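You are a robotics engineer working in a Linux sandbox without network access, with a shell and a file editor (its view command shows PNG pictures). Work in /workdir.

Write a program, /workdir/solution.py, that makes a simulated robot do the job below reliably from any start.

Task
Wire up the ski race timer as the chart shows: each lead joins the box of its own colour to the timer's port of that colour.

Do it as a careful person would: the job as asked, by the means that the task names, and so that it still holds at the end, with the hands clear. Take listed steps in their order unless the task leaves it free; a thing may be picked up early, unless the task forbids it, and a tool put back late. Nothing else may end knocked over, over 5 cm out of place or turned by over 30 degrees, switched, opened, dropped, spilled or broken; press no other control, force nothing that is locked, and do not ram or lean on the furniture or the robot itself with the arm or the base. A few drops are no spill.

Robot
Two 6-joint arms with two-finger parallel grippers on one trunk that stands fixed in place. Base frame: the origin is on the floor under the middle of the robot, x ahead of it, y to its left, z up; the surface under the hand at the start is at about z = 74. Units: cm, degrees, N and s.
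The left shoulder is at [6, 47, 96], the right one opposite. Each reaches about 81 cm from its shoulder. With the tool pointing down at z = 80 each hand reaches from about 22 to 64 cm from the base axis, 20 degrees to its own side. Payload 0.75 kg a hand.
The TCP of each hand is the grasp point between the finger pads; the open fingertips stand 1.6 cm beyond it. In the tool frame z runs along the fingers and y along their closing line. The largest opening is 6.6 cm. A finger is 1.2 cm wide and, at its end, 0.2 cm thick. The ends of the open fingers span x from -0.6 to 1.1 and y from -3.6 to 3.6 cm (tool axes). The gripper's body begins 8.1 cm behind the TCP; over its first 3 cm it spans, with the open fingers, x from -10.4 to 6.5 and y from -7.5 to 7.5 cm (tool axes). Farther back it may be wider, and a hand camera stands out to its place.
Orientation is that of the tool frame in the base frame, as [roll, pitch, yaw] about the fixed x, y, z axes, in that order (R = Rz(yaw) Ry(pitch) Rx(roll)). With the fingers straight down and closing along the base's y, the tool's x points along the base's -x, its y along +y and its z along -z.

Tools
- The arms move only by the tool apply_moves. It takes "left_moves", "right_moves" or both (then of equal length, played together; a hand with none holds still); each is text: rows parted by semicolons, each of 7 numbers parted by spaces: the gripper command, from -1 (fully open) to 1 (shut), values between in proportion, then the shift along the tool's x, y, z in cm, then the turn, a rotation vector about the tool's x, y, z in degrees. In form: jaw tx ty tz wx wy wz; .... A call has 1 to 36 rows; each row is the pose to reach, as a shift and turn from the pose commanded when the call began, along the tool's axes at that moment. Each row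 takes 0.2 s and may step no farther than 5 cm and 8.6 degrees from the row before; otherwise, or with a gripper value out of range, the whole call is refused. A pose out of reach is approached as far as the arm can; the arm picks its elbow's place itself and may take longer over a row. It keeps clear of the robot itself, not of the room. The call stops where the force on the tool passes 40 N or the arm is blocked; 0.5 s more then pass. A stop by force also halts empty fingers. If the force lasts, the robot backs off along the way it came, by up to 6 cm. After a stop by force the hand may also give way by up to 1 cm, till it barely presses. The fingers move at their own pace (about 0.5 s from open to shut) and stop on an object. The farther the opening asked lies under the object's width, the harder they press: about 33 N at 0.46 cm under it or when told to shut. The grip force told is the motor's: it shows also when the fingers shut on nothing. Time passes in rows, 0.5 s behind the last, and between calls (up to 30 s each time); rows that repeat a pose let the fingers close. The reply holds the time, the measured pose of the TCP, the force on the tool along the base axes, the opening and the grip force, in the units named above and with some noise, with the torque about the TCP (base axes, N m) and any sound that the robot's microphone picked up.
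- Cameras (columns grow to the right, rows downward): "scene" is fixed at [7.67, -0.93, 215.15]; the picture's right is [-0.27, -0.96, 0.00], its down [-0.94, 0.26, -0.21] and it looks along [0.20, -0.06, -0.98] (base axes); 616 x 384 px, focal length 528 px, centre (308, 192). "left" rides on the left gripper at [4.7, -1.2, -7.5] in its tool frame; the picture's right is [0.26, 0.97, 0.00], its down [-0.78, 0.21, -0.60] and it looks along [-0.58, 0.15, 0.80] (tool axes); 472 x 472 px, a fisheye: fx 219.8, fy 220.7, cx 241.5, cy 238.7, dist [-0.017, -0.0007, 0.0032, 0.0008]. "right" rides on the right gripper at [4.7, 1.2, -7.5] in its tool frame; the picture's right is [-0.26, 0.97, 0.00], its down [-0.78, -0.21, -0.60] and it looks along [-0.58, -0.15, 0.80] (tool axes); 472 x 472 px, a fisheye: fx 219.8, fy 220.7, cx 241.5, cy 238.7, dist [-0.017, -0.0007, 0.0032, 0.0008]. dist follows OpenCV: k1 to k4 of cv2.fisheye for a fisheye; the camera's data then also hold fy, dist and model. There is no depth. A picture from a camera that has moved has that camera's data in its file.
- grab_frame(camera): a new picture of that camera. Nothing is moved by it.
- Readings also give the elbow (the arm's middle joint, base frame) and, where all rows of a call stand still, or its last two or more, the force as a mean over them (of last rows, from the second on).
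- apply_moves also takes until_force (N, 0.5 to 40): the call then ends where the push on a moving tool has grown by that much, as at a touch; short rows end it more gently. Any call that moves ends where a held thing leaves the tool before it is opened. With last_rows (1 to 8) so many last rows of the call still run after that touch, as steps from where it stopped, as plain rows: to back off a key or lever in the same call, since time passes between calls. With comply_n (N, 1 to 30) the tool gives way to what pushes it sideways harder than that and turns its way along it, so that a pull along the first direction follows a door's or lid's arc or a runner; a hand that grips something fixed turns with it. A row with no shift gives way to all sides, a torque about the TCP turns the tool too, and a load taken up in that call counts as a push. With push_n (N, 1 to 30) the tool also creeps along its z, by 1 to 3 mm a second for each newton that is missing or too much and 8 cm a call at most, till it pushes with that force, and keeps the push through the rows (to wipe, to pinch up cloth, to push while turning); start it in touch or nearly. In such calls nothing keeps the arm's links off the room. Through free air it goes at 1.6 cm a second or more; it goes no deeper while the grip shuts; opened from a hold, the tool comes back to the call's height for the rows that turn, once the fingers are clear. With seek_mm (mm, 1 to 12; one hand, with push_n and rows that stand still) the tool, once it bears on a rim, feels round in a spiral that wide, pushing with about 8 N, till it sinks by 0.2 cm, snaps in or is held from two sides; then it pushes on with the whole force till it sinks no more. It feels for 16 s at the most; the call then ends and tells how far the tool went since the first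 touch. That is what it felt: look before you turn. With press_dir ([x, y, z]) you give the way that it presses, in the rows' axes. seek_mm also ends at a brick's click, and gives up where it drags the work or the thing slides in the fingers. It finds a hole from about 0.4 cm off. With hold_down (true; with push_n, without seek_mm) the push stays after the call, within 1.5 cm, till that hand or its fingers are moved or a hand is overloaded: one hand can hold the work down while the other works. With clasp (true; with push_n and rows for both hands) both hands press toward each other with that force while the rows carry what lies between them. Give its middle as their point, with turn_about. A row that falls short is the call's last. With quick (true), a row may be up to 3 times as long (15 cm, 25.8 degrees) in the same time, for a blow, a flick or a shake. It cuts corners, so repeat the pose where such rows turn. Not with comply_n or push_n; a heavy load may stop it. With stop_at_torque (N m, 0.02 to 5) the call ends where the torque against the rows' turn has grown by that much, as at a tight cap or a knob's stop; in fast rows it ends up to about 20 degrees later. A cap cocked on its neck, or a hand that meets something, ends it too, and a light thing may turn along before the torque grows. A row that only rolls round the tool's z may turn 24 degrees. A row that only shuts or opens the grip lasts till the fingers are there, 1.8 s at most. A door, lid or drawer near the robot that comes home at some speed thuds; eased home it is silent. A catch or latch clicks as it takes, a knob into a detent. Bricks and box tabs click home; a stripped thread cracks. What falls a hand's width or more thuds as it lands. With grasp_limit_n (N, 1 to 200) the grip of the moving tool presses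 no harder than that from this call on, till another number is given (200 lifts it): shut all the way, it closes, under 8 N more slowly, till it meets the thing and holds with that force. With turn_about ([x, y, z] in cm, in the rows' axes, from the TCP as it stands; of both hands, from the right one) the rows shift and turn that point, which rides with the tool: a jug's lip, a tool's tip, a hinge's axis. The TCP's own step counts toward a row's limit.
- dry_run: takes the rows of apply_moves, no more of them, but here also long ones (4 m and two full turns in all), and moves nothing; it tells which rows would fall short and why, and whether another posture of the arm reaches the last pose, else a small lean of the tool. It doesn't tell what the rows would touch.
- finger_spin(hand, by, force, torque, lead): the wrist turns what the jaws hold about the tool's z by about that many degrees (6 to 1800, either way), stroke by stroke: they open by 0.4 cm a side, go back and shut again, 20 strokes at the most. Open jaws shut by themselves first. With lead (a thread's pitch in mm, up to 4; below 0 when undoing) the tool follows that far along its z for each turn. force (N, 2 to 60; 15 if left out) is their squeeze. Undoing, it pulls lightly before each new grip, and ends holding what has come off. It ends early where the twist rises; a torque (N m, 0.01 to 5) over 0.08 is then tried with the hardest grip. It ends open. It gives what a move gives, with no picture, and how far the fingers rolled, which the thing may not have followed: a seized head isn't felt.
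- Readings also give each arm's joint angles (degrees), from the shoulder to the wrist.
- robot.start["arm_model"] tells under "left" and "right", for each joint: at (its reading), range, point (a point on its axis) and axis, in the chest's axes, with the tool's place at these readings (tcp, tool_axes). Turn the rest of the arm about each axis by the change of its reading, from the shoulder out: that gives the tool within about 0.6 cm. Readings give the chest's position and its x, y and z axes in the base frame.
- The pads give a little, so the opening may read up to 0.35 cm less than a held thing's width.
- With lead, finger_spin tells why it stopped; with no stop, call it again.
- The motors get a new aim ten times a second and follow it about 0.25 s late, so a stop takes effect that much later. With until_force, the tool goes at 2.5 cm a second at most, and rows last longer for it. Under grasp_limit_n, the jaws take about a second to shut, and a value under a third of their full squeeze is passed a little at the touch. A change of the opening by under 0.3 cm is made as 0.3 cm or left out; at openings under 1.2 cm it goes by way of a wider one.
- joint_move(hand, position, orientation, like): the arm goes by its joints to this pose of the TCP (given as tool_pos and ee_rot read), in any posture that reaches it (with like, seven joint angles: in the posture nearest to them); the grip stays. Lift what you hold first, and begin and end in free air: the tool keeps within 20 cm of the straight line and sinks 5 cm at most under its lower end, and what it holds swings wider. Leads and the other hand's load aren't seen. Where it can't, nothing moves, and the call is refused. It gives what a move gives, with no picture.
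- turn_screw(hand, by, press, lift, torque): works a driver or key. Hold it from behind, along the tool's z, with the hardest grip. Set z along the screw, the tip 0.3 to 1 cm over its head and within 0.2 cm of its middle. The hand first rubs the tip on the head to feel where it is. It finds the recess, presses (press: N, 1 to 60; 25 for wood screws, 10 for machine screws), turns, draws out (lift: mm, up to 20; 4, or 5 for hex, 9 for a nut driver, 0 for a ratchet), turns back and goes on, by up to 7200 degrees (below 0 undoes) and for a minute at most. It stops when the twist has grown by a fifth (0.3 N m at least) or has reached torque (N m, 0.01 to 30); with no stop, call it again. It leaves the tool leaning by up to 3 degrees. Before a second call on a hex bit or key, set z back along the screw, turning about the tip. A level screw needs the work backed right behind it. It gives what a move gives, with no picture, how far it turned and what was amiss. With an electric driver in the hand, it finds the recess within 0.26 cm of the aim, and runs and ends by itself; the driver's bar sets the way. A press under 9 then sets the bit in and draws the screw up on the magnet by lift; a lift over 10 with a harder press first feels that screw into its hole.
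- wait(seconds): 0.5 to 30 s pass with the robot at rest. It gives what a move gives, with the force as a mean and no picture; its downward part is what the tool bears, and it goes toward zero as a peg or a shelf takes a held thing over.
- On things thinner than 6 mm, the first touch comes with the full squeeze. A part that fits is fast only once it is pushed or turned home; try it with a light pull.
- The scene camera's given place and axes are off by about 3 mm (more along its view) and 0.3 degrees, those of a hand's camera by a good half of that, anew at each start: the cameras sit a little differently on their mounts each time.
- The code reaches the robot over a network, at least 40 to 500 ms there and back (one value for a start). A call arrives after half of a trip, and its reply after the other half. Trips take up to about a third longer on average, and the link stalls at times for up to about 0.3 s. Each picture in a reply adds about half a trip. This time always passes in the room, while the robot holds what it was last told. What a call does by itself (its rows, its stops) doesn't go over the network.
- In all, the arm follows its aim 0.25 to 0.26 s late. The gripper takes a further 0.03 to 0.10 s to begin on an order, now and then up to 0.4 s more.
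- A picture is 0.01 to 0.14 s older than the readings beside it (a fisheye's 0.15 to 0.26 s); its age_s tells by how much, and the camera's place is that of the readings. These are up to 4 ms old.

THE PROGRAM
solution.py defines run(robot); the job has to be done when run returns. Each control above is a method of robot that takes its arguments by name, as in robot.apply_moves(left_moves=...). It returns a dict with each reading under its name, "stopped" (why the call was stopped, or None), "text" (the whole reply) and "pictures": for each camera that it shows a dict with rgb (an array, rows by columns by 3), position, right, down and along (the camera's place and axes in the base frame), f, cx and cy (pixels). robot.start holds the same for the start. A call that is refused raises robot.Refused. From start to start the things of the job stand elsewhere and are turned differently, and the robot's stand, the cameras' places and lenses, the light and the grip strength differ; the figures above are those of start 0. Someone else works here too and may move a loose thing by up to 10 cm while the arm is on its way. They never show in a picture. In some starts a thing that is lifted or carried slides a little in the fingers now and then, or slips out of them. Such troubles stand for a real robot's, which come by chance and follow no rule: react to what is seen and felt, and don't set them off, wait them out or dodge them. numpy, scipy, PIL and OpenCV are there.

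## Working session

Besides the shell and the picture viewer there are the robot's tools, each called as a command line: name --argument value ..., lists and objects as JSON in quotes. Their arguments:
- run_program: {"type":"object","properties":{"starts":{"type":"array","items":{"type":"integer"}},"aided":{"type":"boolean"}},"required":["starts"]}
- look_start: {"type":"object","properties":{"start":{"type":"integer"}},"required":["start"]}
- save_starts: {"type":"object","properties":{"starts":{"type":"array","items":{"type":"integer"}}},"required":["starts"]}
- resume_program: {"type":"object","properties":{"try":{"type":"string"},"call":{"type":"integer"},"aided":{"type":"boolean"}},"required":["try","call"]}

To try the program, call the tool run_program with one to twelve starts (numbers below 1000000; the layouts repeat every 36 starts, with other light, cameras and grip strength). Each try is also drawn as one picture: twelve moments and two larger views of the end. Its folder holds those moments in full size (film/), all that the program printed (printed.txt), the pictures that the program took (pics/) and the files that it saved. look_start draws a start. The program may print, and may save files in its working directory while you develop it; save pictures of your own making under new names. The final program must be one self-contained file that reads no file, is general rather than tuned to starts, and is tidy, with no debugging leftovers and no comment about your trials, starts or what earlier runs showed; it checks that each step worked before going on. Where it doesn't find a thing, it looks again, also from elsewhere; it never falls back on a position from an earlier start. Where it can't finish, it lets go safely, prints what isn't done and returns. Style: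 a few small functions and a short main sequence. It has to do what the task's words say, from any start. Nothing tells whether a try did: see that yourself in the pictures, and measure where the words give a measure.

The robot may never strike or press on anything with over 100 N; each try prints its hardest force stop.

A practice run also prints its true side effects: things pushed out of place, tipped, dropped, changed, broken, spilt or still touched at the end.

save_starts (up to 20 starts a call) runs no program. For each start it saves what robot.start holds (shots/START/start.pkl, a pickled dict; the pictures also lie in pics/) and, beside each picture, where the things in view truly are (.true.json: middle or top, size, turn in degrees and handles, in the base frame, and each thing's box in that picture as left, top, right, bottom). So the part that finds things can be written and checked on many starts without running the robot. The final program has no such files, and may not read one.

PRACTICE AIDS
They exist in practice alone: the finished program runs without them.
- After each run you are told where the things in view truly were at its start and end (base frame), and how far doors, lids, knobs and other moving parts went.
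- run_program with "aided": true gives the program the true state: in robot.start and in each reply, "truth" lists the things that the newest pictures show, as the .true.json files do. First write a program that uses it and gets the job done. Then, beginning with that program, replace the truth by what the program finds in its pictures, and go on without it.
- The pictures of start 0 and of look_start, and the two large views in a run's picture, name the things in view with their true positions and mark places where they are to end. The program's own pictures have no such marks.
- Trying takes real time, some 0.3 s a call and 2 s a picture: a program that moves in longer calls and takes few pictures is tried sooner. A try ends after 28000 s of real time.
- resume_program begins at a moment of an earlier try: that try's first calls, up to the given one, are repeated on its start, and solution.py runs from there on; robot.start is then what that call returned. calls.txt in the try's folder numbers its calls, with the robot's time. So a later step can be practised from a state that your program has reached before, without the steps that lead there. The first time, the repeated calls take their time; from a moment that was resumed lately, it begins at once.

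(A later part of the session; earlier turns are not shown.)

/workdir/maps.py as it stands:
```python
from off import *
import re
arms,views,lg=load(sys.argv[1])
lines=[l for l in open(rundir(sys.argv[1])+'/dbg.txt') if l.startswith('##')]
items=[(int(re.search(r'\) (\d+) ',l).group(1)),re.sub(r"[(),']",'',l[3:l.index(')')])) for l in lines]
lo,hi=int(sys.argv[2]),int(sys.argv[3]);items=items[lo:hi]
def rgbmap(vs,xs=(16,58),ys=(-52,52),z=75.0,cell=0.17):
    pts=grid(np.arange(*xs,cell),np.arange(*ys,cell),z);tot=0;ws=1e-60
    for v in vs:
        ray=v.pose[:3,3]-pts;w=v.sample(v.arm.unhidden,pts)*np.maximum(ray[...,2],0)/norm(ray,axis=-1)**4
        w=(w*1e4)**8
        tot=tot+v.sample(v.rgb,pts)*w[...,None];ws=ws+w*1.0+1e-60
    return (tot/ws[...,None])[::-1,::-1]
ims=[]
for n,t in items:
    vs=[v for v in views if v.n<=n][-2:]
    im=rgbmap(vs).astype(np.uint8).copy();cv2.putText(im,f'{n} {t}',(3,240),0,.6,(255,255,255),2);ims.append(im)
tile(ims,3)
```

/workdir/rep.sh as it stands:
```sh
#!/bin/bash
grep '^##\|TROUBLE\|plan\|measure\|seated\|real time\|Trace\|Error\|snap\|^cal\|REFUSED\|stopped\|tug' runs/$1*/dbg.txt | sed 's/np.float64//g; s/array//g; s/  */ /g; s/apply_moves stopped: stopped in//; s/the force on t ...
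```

View /workdir/v/a.png

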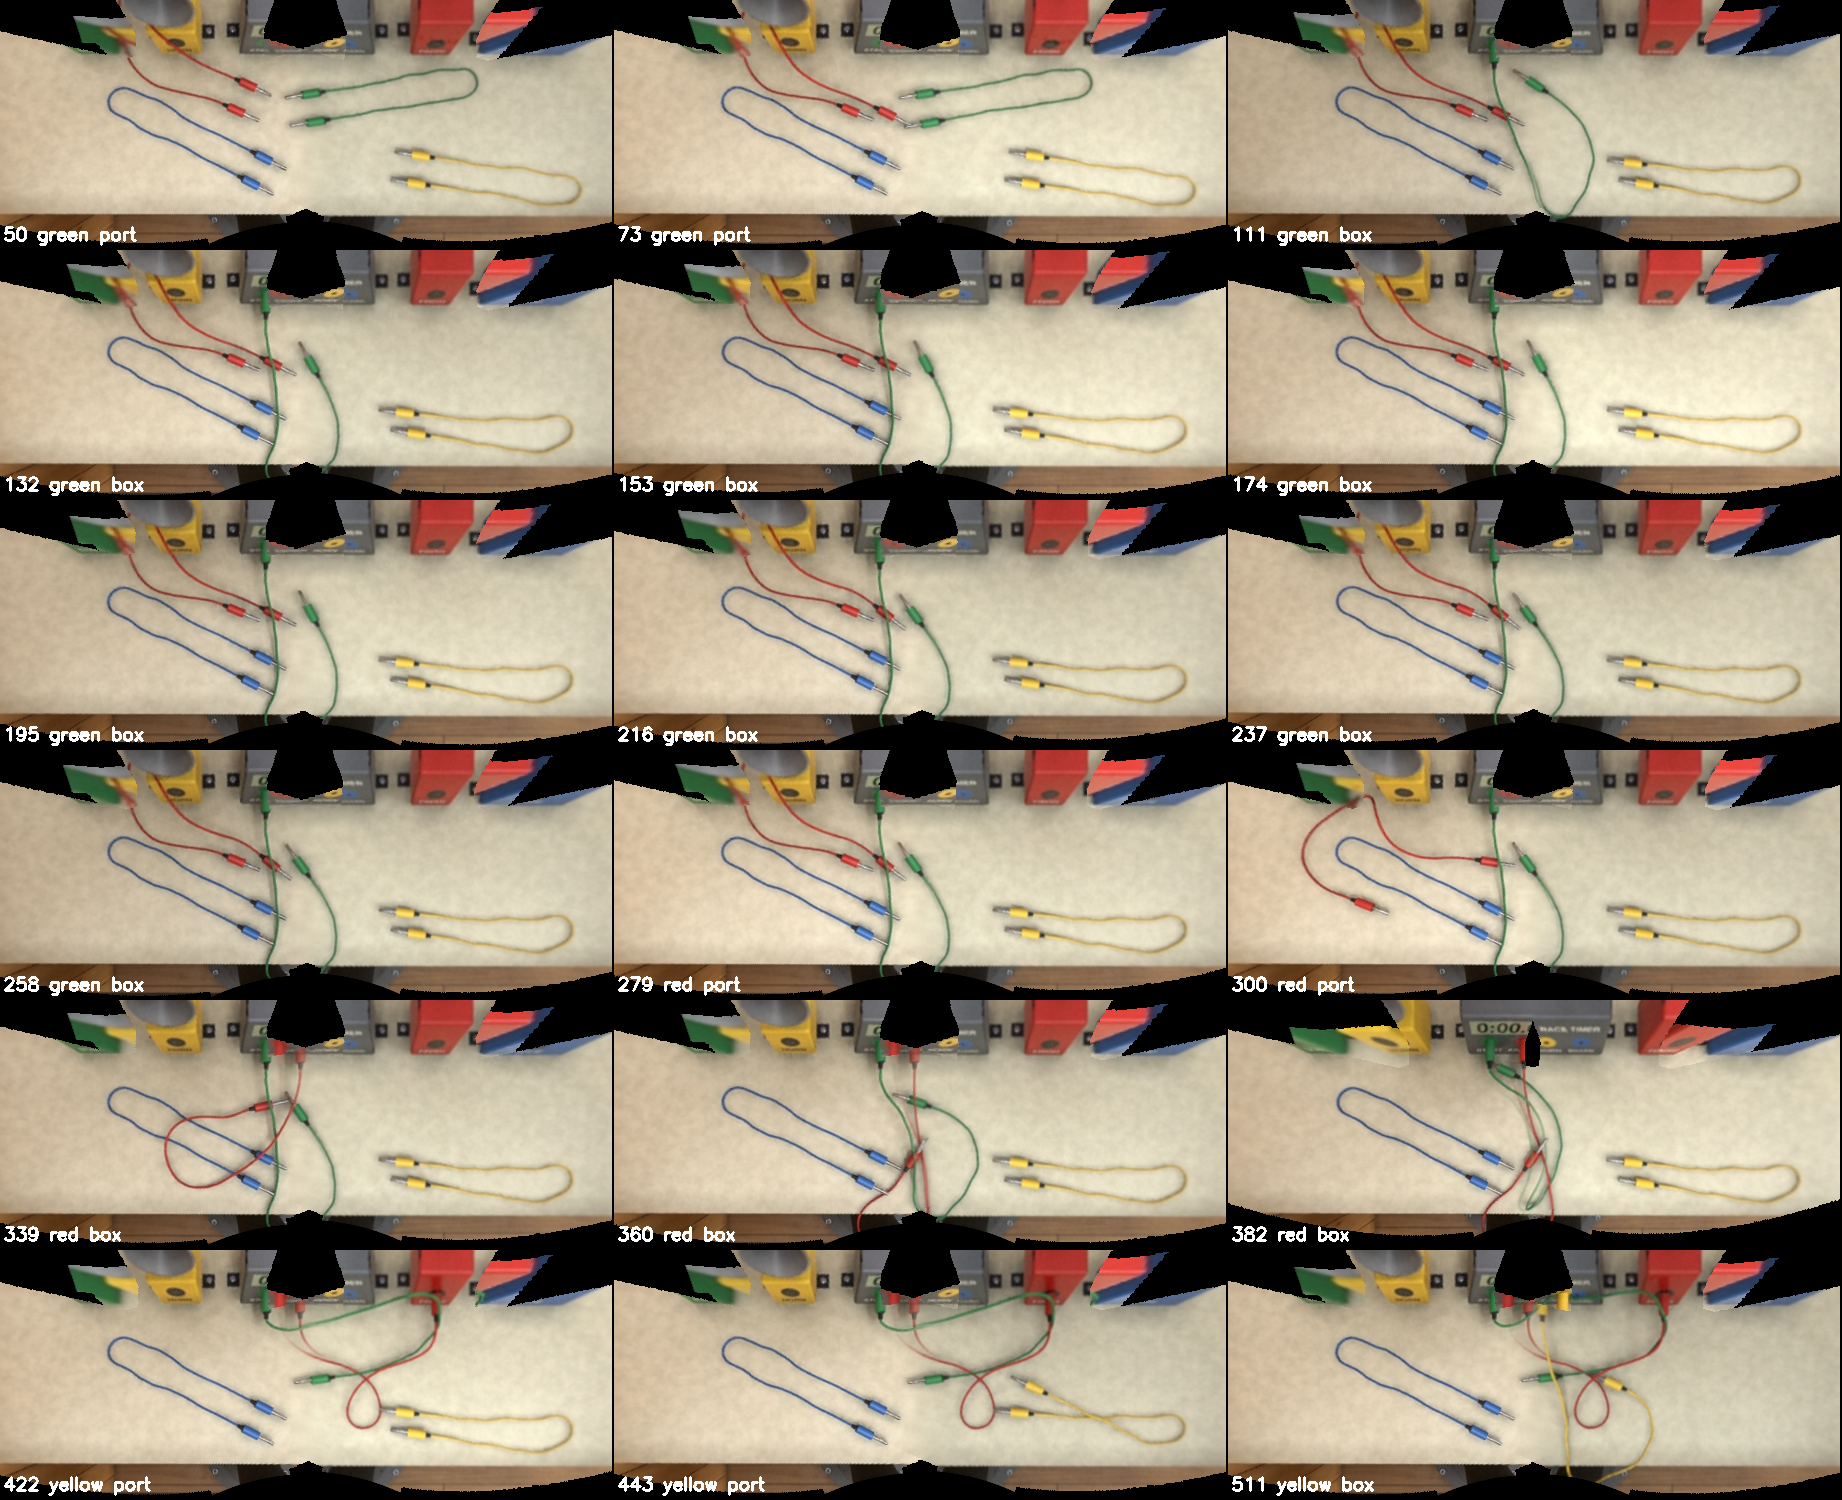

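```bash
cd /workdir; ./rep.sh 025_start3 105 | grep -v 'measure\|seated' | cut -c1-100| head -75; python3 maps.py 025_start3 0 18
```

```text
cal 0.5762659210935073 [ 1.82 0.66 -0.06 -4.82 0.17 -0.58 0.03 0.05 -0.54 -0.24 0.04 0.03] [ 1.29 0.
## ('green', 'port') 50 [(0.96, 44.7, -10.4, 100), (0.94, 39.9, -11.0, 100), ] ['left', 'right']
 plan right green [ 39.9 -11. ] (-10, 0, 0) (([ 38.3, -11. ]), 90)
## ('green', 'port') 71 [(0.95, 38.3, -11.2, 90), (0.94, 44.9, -10.4, 100), ] ['left', 'right']
 plan right green [ 38.3 -11.2] (30, 0, 0) None
 push 97 12 [ 3.15 -0.1 0.05] [-0.04 -0.25 0.34] [-15.5, -6.4, 2.2] 1.34 snap
## ('green', 'box') 110 [(0.96, 45.5, -10.0, 50), (0.3, 47.7, 7.0, -80), ] ['left']
 plan right green [ 45.5 -10. ] (30, -24, 0) (([38.3, -9. ]), -30)
## ('green', 'box') 131 [(0.97, 39.9, -9.6, 0), (0.29, 47.7, 7.0, -80), ] ['left']
 plan right green [39.9 -9.6] (30, 0, 0) (([38.3, -5. ]), -15)
## ('green', 'box') 152 [(1.0, 39.1, -5.0, 20), (0.29, 47.7, 7.0, -90), ] ['left']
 plan right green [39.1 -5. ] (30, 0, 0) (([38.3, -3. ]), 0)
## ('green', 'box') 173 [(1.01, 38.9, -2.6, 30), (0.31, 47.7, 6.8, -80), ] ['left']
 plan right green [38.9 -2.6] (30, 0, 0) (([38.3, -3. ]), 0)
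## ('green', 'box') 194 [(1.0, 38.9, -2.8, 30), (0.3, 47.7, 7.0, -80), ] ['left']
 plan right green [38.9 -2.8] (30, 0, 0) (([38.3, -3. ]), 0)
## ('green', 'box') 215 [(1.0, 38.7, -2.8, 20), (0.3, 47.7, 7.0, -80), ] ['left']
 plan right green [38.7 -2.8] (30, 0, 0) (([38.3, -1. ]), 15)
## ('green', 'box') 236 [(1.02, 38.7, -1.0, 40), (0.3, 47.7, 7.0, -80), ] ['left']
 plan right green [38.7 -1. ] (30, 0, 0) (([38.3, -1. ]), 15)
## ('green', 'box') 257 [(1.04, 38.5, -0.8, 40), (0.3, 47.7, 7.0, -80), ] ['left']
 plan right green [38.5 -0.8] (30, 0, 0) (([38.3, -1. ]), 0)
## ('red', 'port') 278 [(0.97, 40.5, 17.0, -70), (0.94, 44.9, 19.0, -70), ] ['left', 'right']
 plan left red [40.5 17. ] (10, 12, 0) (([36.3, 17. ]), -90)
## ('red', 'port') 299 [(0.97, 45.1, 19.2, -60), (0.97, 36.3, 17.2, -90), ] ['left', 'right']
 plan left red [36.3 17.2] (30, 0, 0) None
 push 325 20 [2.97 0.09 0.12] [-0.13 -0.04 0.23] [-27.3, 7.0, 2.7] 1.34 snap
## ('red', 'box') 338 [(1.04, 46.1, 18.6, -20), (0.25, 42.3, 19.8, 160), ] ['right']
 TROUBLE no red plug lies where it can be grasped 338
## ('red', 'box') 344 [(1.06, 46.1, 18.6, -20), (0.28, 42.3, 19.8, 160), ] ['right']
 TROUBLE no red plug lies where it can be grasped 344
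## ('red', 'box') 350 [(0.92, 46.1, 18.6, -20), (0.25, 47.7, 0.4, -80), ] ['right']
 TROUBLE no red plug lies where it can be grasped 350
## ('red', 'box') 356 [(1.0, 46.1, 18.6, -20), (0.26, 47.7, 1.2, -80), ] ['right']
 TROUBLE no red plug lies where it can be grasped 356
## ('yellow', 'port') 362 [(1.0, 24.7, -16.8, 90), (0.93, 29.1, -17.0, 80), ] ['right', 'left']
 plan right yellow [ 24.7 -16.8] (30, 12, 0) (([ 38.3, -17. ]), 90)
 TROUBLE the yellow plug is not where it was seen 366
## ('yellow', 'port') 372 [(1.0, 24.7, -17.0, 80), (0.91, 28.9, -17.2, 90), ] ['right', 'left']
 plan right yellow [ 24.7 -17. ] (-10, 12, 0) (([ 32.3, -19. ]), 90)
## ('yellow', 'port') 393 [(0.89, 29.1, -17.2, 90), (0.86, 32.5, -19.0, 80), ] ['right', 'left']
 plan right yellow [ 29.1 -17.2] (30, 0, 0) None
 push 418 16 [ 3.12 -0.01 0.03] [-0.07 0.02 0.12] [-15.3, 2.5, 2.1] 1.34 snap
## ('yellow', 'box') 431 [(1.0, 42.9, -12.0, -40), (0.32, 30.1, -2.4, 160), ] ['left']
 plan right yellow [ 42.9 -12. ] (30, 0, 0) (([ 36.3, -11. ]), -45)
## ('yellow', 'box') 452 [(1.02, 37.1, -11.6, -70), (0.28, 32.9, -1.8, -30), ] ['left']
 plan left yellow [ 37.1 -11.6] (30, 0, 0) None
 push 478 24 [3.1 0.04 0.04] [-0.14 0.17 0.19] [-29.8, 4.8, 5.2] 1.34 snap
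## ('blue', 'port') 491 [(0.79, 28.9, 5.0, -80), (0.78, 35.5, 2.6, -90), ] ['right', 'left']
 plan left blue [28.9 5. ] (10, 0, 0) (([38.3, 27. ]), -75)
## ('blue', 'port') 512 [(0.86, 38.7, 26.4, -40), (0.83, 35.3, 15.8, -100), ] ['right', 'left']
 plan left blue [38.7 26.4] (30, -12, 0) (([36.3, 37. ]), -90)
## ('blue', 'port') 533 [(0.78, 35.3, 16.0, -90), (0.68, 32.9, 36.0, -90), ] ['right', 'left']
 plan left blue [32.9 36. ] (30, 0, 0) None
 call 560  row 9 (left hand): FORCE 40 N 
 push 560 24 [3.1 0.11 0.09] [ 0.52 -0.13 -0.12] [-4.2, 7.5, -0.8] 1.34 snap
## ('blue', 'box') 573 [(0.87, 40.9, 16.2, -20), (0.3, 36.9, 17.4, 160), ] ['right']
 plan left blue [40.9 16.2] (30, 12, 0) (([30.3, -5. ]), -15)
## ('blue', 'box') 594 [(0.85, 30.9, -5.8, -60), (0.48, 29.1, -2.6, 130), ] ['right']
 plan right blue [30.9 -5.8] (30, 0, 0) None
 push 620 24 [ 3.31 -0.15 -0.02] [ 0.16 -0.11 -0.67] [-32.7, -3.2, 7.7] 1.34 snap
## ('green', 'box') 657 [(0.85, 45.9, 0.2, -50), (0.4, 36.9, 3.6, 50), ] ['left']
 TROUBLE no green plug lies where it can be grasped 657
## ('green', 'box') 663 [(1.02, 45.9, 0.4, -50), (0.36, 36.1, 3.0, 70), ] ['left']
 TROUBLE no green plug lies where it can be grasped 663
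## ('green', 'box') 669 [(0.64, 45.7, 0.4, -50), (0.39, 36.5, 3.2, 50), ] ['left']
 TROUBLE no green plug lies where it can be grasped 669
## ('green', 'box') 675 [(0.86, 45.9, 0.2, -50), (0.4, 36.7, 3.4, 50), ] ['left']
 TROUBLE no green plug lies where it can be grasped 675
## ('red', 'box') 681 [(1.03, 41.9, 11.6, 50), (0.25, 47.7, 1.2, -80), ] ['right']
 plan left red [41.9 11.6] (30, 0, 0) (([34.3, 13. ]), 60)
## ('red', 'box') 702 [(1.01, 34.7, 13.0, 90), (0.25, 47.7, 4.8, 80), ] ['right']
 plan right red [34.7 13. ] (30, 0, 0) None
 push 728 20 [3.12 0.03 0.03] [ 0.14 0.05 -0.09] [-26.1, -4.8, 3.1] 1.34 snap
real time 2346 calls 763
0.5762659210935073
```

View /workdir/v/a.png

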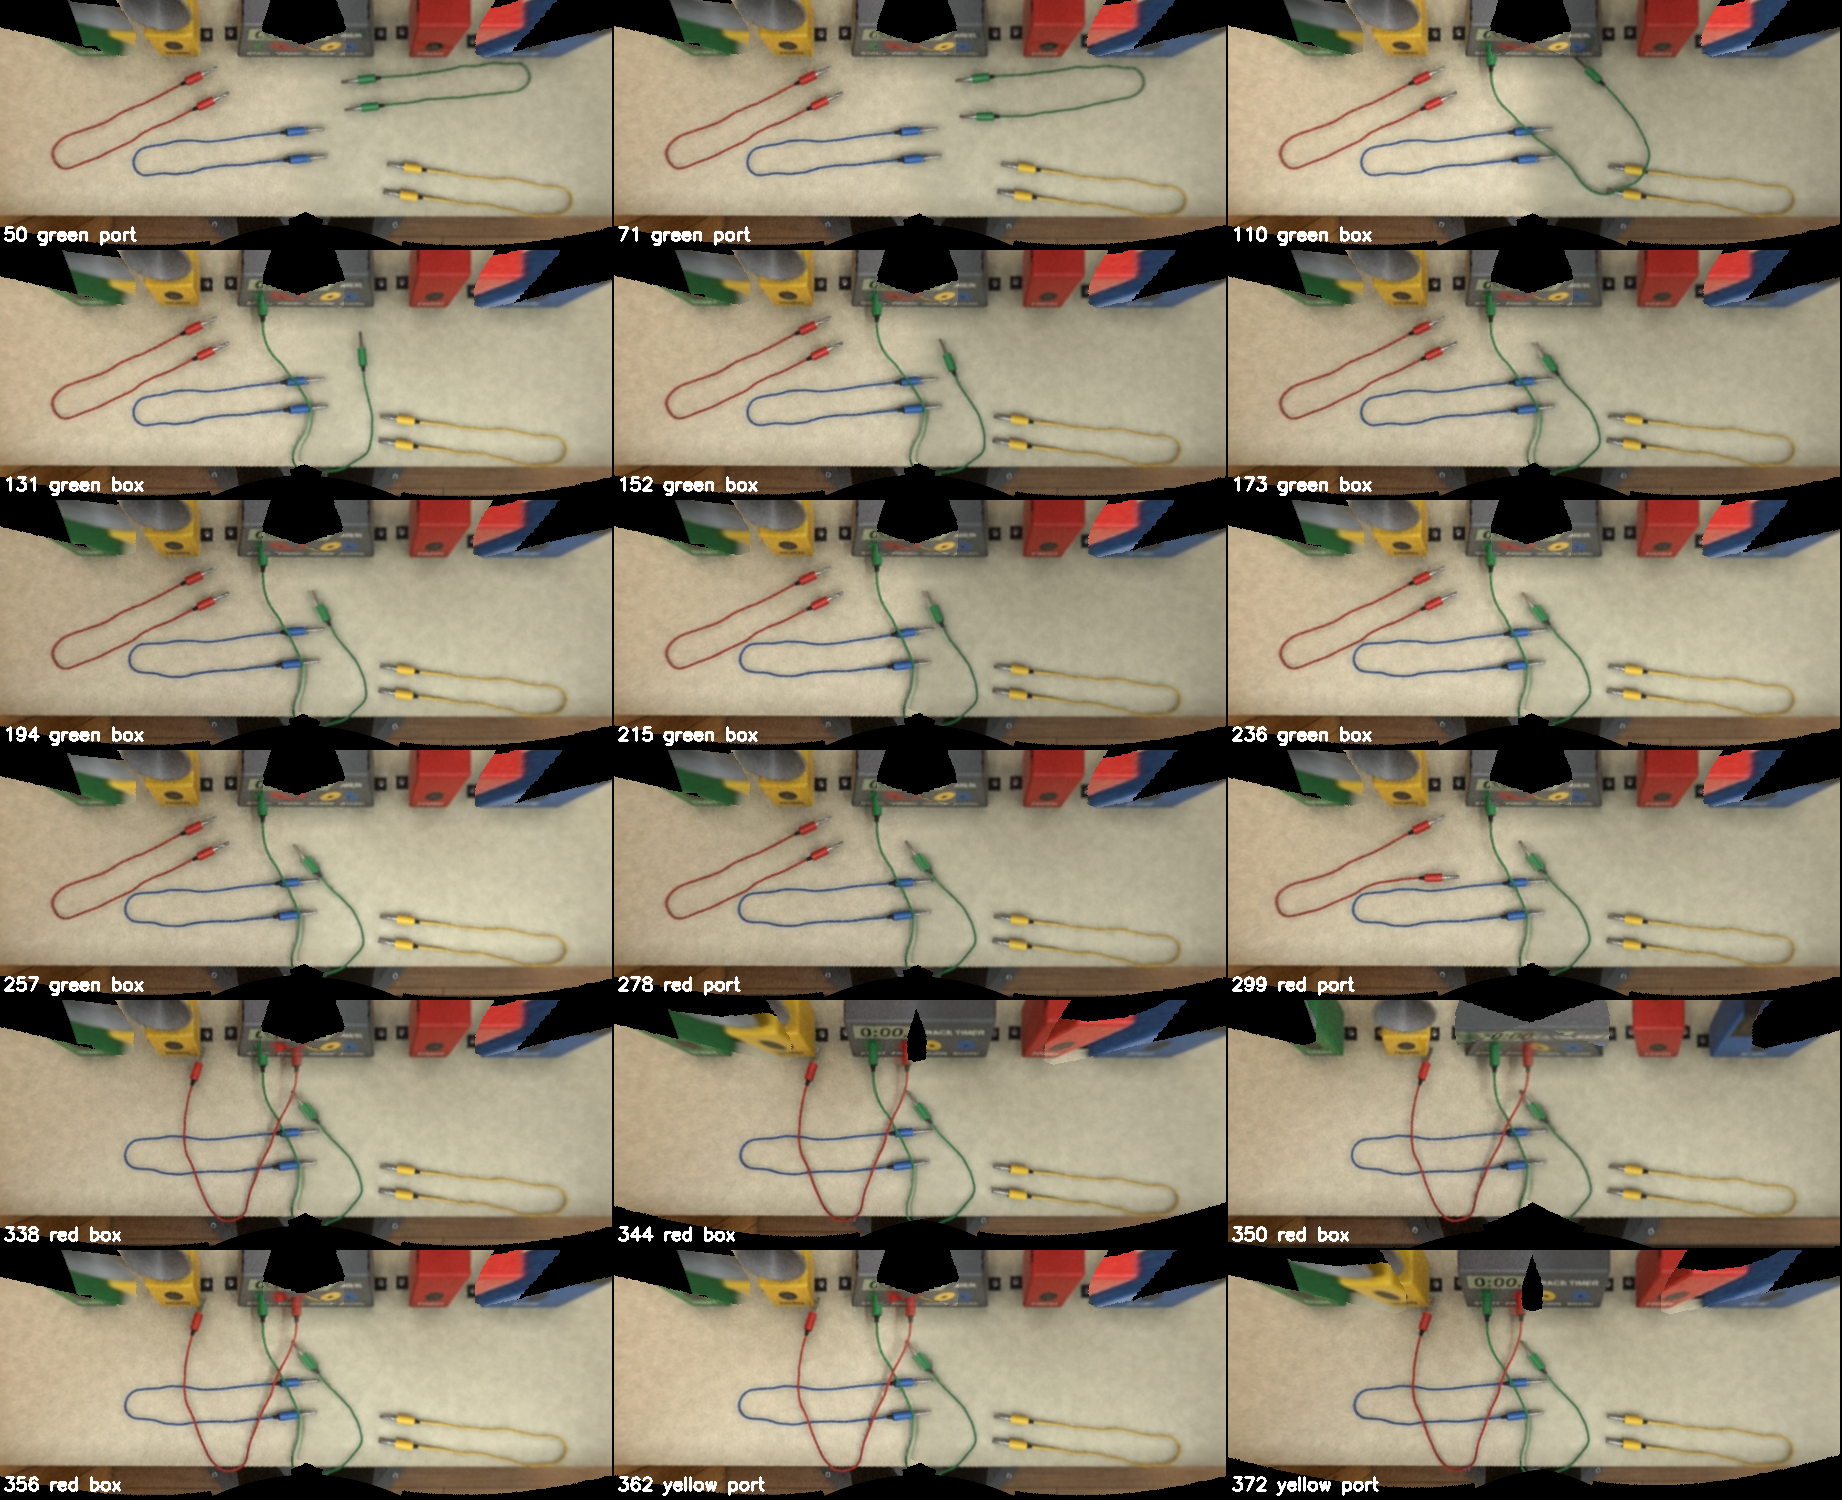

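```bash
cd /workdir; ./rep.sh 025_start6 105 | grep -v 'measure\|seated\|snap' | cut -c1-90| head -75; ./rep.sh 025_start7 105 | grep -v 'measure\|seated\|snap' | cut -c1-90| head -75; python3 maps.py 025_start6 0 18
```

```text
cal 0.5366332315743567 [ 0.42 -0.33 -0.25 -2.06 2.62 2.71 0.1 -0.02 -0.31 0.24 0.11 0.03] 
## ('green', 'port') 50 [(1.13, 35.5, -10.2, 110), (1.11, 40.1, -8.8, 110), ] ['left']
 plan right green [ 35.5 -10.2] (30, 0, 0) (([36.3, 11. ]), 90)
## ('green', 'port') 71 [(1.22, 36.3, 11.2, 90), (1.04, 43.9, -4.6, 90), ] ['left']
 plan left green [36.3 11.2] (30, 0, 0) None
## ('green', 'box') 110 [(1.17, 44.3, -3.6, 20), (0.38, 48.1, 12.6, 0), ] ['left']
 plan right green [44.3 -3.6] (30, 0, 0) (([36.3, 1. ]), 15)
## ('green', 'box') 132 [(1.18, 36.7, 0.4, 10), (0.4, 32.5, -0.4, -170), ] ['left']
 plan left green [36.7 0.4] (30, 0, 0) None
## ('red', 'port') 171 [(1.04, 38.5, 6.4, -120), (0.99, 42.7, 3.6, -110), ] ['left', 'righ
 plan left red [42.7 3.6] (10, 24, 0) (([38.3, 1. ]), -90)
## ('red', 'port') 192 [(1.06, 38.5, 1.2, -90), (0.9, 38.9, 5.4, 80), ] ['left', 'right']
 plan left red [38.5 1.2] (30, 0, 0) None
 TROUBLE the left hand holds no plug 204
## ('red', 'port') 210 [(1.22, 38.7, 1.0, -100), (1.0, 38.7, 5.8, -100), ] ['left', 'right
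 plan left red [38.7 1. ] (30, 0, 0) None
 TROUBLE the left hand holds no plug 221
## ('red', 'port') 227 [(1.18, 38.3, 1.2, -100), (1.04, 38.5, 5.4, 90), ] ['left', 'right'
 plan left red [38.3 1.2] (10, 0, 0) (([38.3, -1. ]), -90)
 TROUBLE the left hand holds no plug 238
## ('red', 'port') 244 [(1.28, 38.3, 1.2, -100), (1.08, 38.9, 5.2, 80), ] ['left', 'right'
 plan right red [38.9 5.2] (30, 0, 0) None
 TROUBLE the right arm cannot reach a pose 272
## ('red', 'box') 278 [(1.18, 38.7, 3.4, -150), (1.1, 41.3, 2.2, -100), ] ['right']
 plan left red [38.7 3.4] (10, 0, 0) (([36.3, 3. ]), 90)
## ('red', 'box') 300 [(1.05, 40.7, 2.2, -100), (0.98, 35.3, 2.8, 100), ] ['right']
 plan right red [35.3 2.8] (30, 0, 0) None
## ('yellow', 'port') 339 [(1.05, 25.1, 1.2, 80), (0.77, 30.3, -0.4, 70), ] ['left', 'righ
 plan left yellow [25.1 1.2] (10, 12, 0) (([36.3, 7. ]), 90)
## ('yellow', 'port') 360 [(1.0, 36.1, 6.2, 70), (0.88, 30.3, -0.2, 90), ] ['left', 'right
 plan left yellow [36.1 6.2] (30, 0, 0) None
## ('yellow', 'box') 397 [(0.69, 30.7, -0.2, 90), (0.31, 47.3, 4.4, 90), ] ['left']
 plan right yellow [30.7 -0.2] (30, 0, 0) (([34.3, 9. ]), 90)
 TROUBLE the right hand holds no plug 410
## ('yellow', 'box') 416 [(0.75, 31.1, -0.6, 90), (0.39, 48.1, 1.8, 0), ] ['left']
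 plan right yellow [31.1 -0.6] (30, 0, 0) (([38.3, 7. ]), 45)
## ('yellow', 'box') 437 [(1.07, 39.3, 8.8, 60), (0.33, 38.7, 12.8, 100), ] ['left']
 plan left yellow [39.3 8.8] (30, 0, 0) None
 call 447  row 6 (left hand): FORCE 43 N 
 TROUBLE the left arm did not get to its goal 453
## ('yellow', 'box') 459 [(0.69, 39.1, 9.6, 50), (0.29, 47.3, 5.0, 90), ] ['left']
 plan left yellow [39.1 9.6] (30, 0, 0) None
 call 469  row 6 (left hand): FORCE 40 N 
 TROUBLE the left arm did not get to its goal 475
## ('yellow', 'box') 481 [(0.96, 38.9, 9.6, 40), (0.33, 47.3, 4.6, 90), ] ['left']
 plan right yellow [38.9 9.6] (30, 0, 0) (([34.3, 13. ]), 90)
## ('yellow', 'box') 503 [(0.91, 34.3, 12.2, 90), (0.31, 47.3, 4.6, 90), ] ['left']
 plan left yellow [34.3 12.2] (30, 0, 0) None
## ('blue', 'port') 541 [(0.9, 27.5, 27.6, -80), (0.87, 31.5, 20.8, -110), ] ['right', 'le
 plan left blue [27.5 27.6] (30, 0, 0) None
## ('blue', 'box') 581 [(0.89, 36.7, 17.4, 10), (0.31, 47.7, -5.2, -80), ] ['right']
 plan left blue [36.7 17.4] (30, 0, 0) (([36.3, 7. ]), 15)
## ('blue', 'box') 602 [(0.7, 36.1, 7.0, 10), (0.3, 47.5, -4.8, -60), ] ['right']
 plan right blue [36.1 7. ] (30, 0, 0) None
 TROUBLE the plug lies badly in the hand 638
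## ('blue', 'box') 644 [(0.9, 36.5, 7.4, 10), (0.24, 47.5, -2.4, 70), ] ['right']
 plan right blue [36.5 7.4] (30, 0, 0) None
## ('red', 'port') 709 [(0.41, 47.3, -16.0, 100), (0.22, 44.1, -9.0, 40), ] ['left', 'righ
 TROUBLE no red plug lies where it can be grasped 709
## ('red', 'port') 715 [(0.37, 47.5, -17.0, 70), (0.28, 43.5, -9.6, 130), ] ['left', 'righ
 TROUBLE no red plug lies where it can be grasped 715
## ('red', 'port') 721 [(0.43, 47.9, -15.2, 10), (0.24, 44.5, -16.0, -100), ] ['left', 'ri
 TROUBLE no red plug lies where it can be grasped 721
## ('red', 'port') 727 [(0.41, 47.3, -16.0, 100), (0.24, 43.7, -9.8, -60), ] ['left', 'rig
 TROUBLE no red plug lies where it can be grasped 727
real time 2296 calls 755
cal 0.5945045795170691 [ 0.58 0.19 -0.56 0.57 -0.15 -2.87 -0.16 0.07 0.21 0.15 -0.06 0.02]
## ('green', 'port') 50 [(1.04, 40.7, -20.4, 100), (0.93, 45.7, -20.0, 100), ] ['left', 'r
 plan left red [41.3 11.4] (10, 24, 0) (([38.3, 5. ]), -90)
## ('green', 'port') 71 [(1.03, 40.7, -20.4, 100), (0.92, 45.7, -20.0, 100), ] ['left', 'r
 plan right green [ 40.7 -20.4] (10, -12, 0) (([ 38.3, -21. ]), 90)
## ('green', 'port') 93 [(1.04, 38.5, -21.0, 90), (0.93, 45.7, -20.0, 100), ] ['left', 'ri
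 plan right green [ 38.5 -21. ] (30, 0, 0) None
 call 120  row 3 (right hand): FORCE 40 N 
## ('green', 'box') 134 [(1.16, 46.5, -18.0, 0), (0.24, 42.3, -17.8, 180), ] ['left']
 plan right green [ 46.5 -18. ] (30, 0, 0) (([34.3, -3. ]), 0)
## ('green', 'box') 156 [(1.14, 33.9, -3.2, 0), (0.28, 31.5, 11.6, 160), ] ['left']
 plan left green [33.9 -3.2] (30, 0, 0) None
## ('red', 'port') 194 [(0.99, 36.3, 10.2, -70), (0.71, 38.9, 5.0, -100), ] ['left', 'righ
 plan left red [36.3 10.2] (10, 0, 0) (([34.3, 3. ]), -90)
## ('red', 'port') 215 [(0.96, 38.7, 5.0, -100), (0.92, 34.3, 3.2, -90), ] ['left', 'right
 plan left red [34.3 3.2] (30, 0, 0) None
## ('red', 'box') 252 [(0.76, 39.3, 4.0, -120), (0.37, 47.7, 3.6, 80), ] ['right']
 plan left red [39.3 4. ] (10, 0, 0) (([32.3, -1. ]), -30)
## ('red', 'box') 273 [(1.03, 32.5, -2.8, -40), (0.29, 47.7, 3.8, 90), ] ['right']
 plan right red [32.5 -2.8] (30, 0, 0) None
## ('yellow', 'port') 312 [(1.08, 37.1, -21.6, -110), (0.95, 22.7, -1.0, 140), ] ['right',
 plan right yellow [22.7 -1. ] (30, 0, 0) None
## ('yellow', 'box') 355 [(1.09, 33.7, -27.0, -110), (0.35, 35.5, -5.6, 40), ] ['left']
 plan right yellow [ 33.7 -27. ] (10, 0, 0) (([30.3, -1. ]), -90)
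## ('yellow', 'box') 376 [(1.16, 28.9, -15.2, -90), (0.31, 31.1, -7.8, -100), ] ['left']
 plan left yellow [ 28.9 -15.2] (30, 0, 0) None
## ('blue', 'port') 416 [(0.71, 27.3, 21.6, -80), (0.47, 31.3, 19.2, -90), ] ['right', 'le
 plan left blue [27.3 21.6] (10, 0, 0) (([38.3, 21. ]), -75)
## ('blue', 'port') 437 [(0.99, 36.1, 20.6, -80), (0.5, 32.3, 19.6, -80), ] ['right', 'lef
 plan left blue [36.1 20.6] (30, 0, 0) None
 call 462  row 8 (left hand): FORCE 40 N 
## ('blue', 'box') 475 [(0.77, 30.9, 3.2, 180), (0.34, 31.3, 4.6, 130), ] ['right']
 plan left blue [30.9 3.2] (30, 0, 0) (([30.3, -7. ]), -90)
## ('blue', 'box') 496 [(0.79, 30.1, -7.4, -110), (0.34, 31.3, -3.4, 80), ] ['right']
 plan left blue [30.1 -7.4] (30, 0, 0) (([30.3, -7. ]), -75)
## ('blue', 'box') 517 [(0.86, 29.5, -7.2, -100), (0.31, 30.1, -3.2, 90), ] ['right']
 plan right blue [29.5 -7.2] (30, 0, 0) None
real time 2100 calls 580
0.5366332315743567
```

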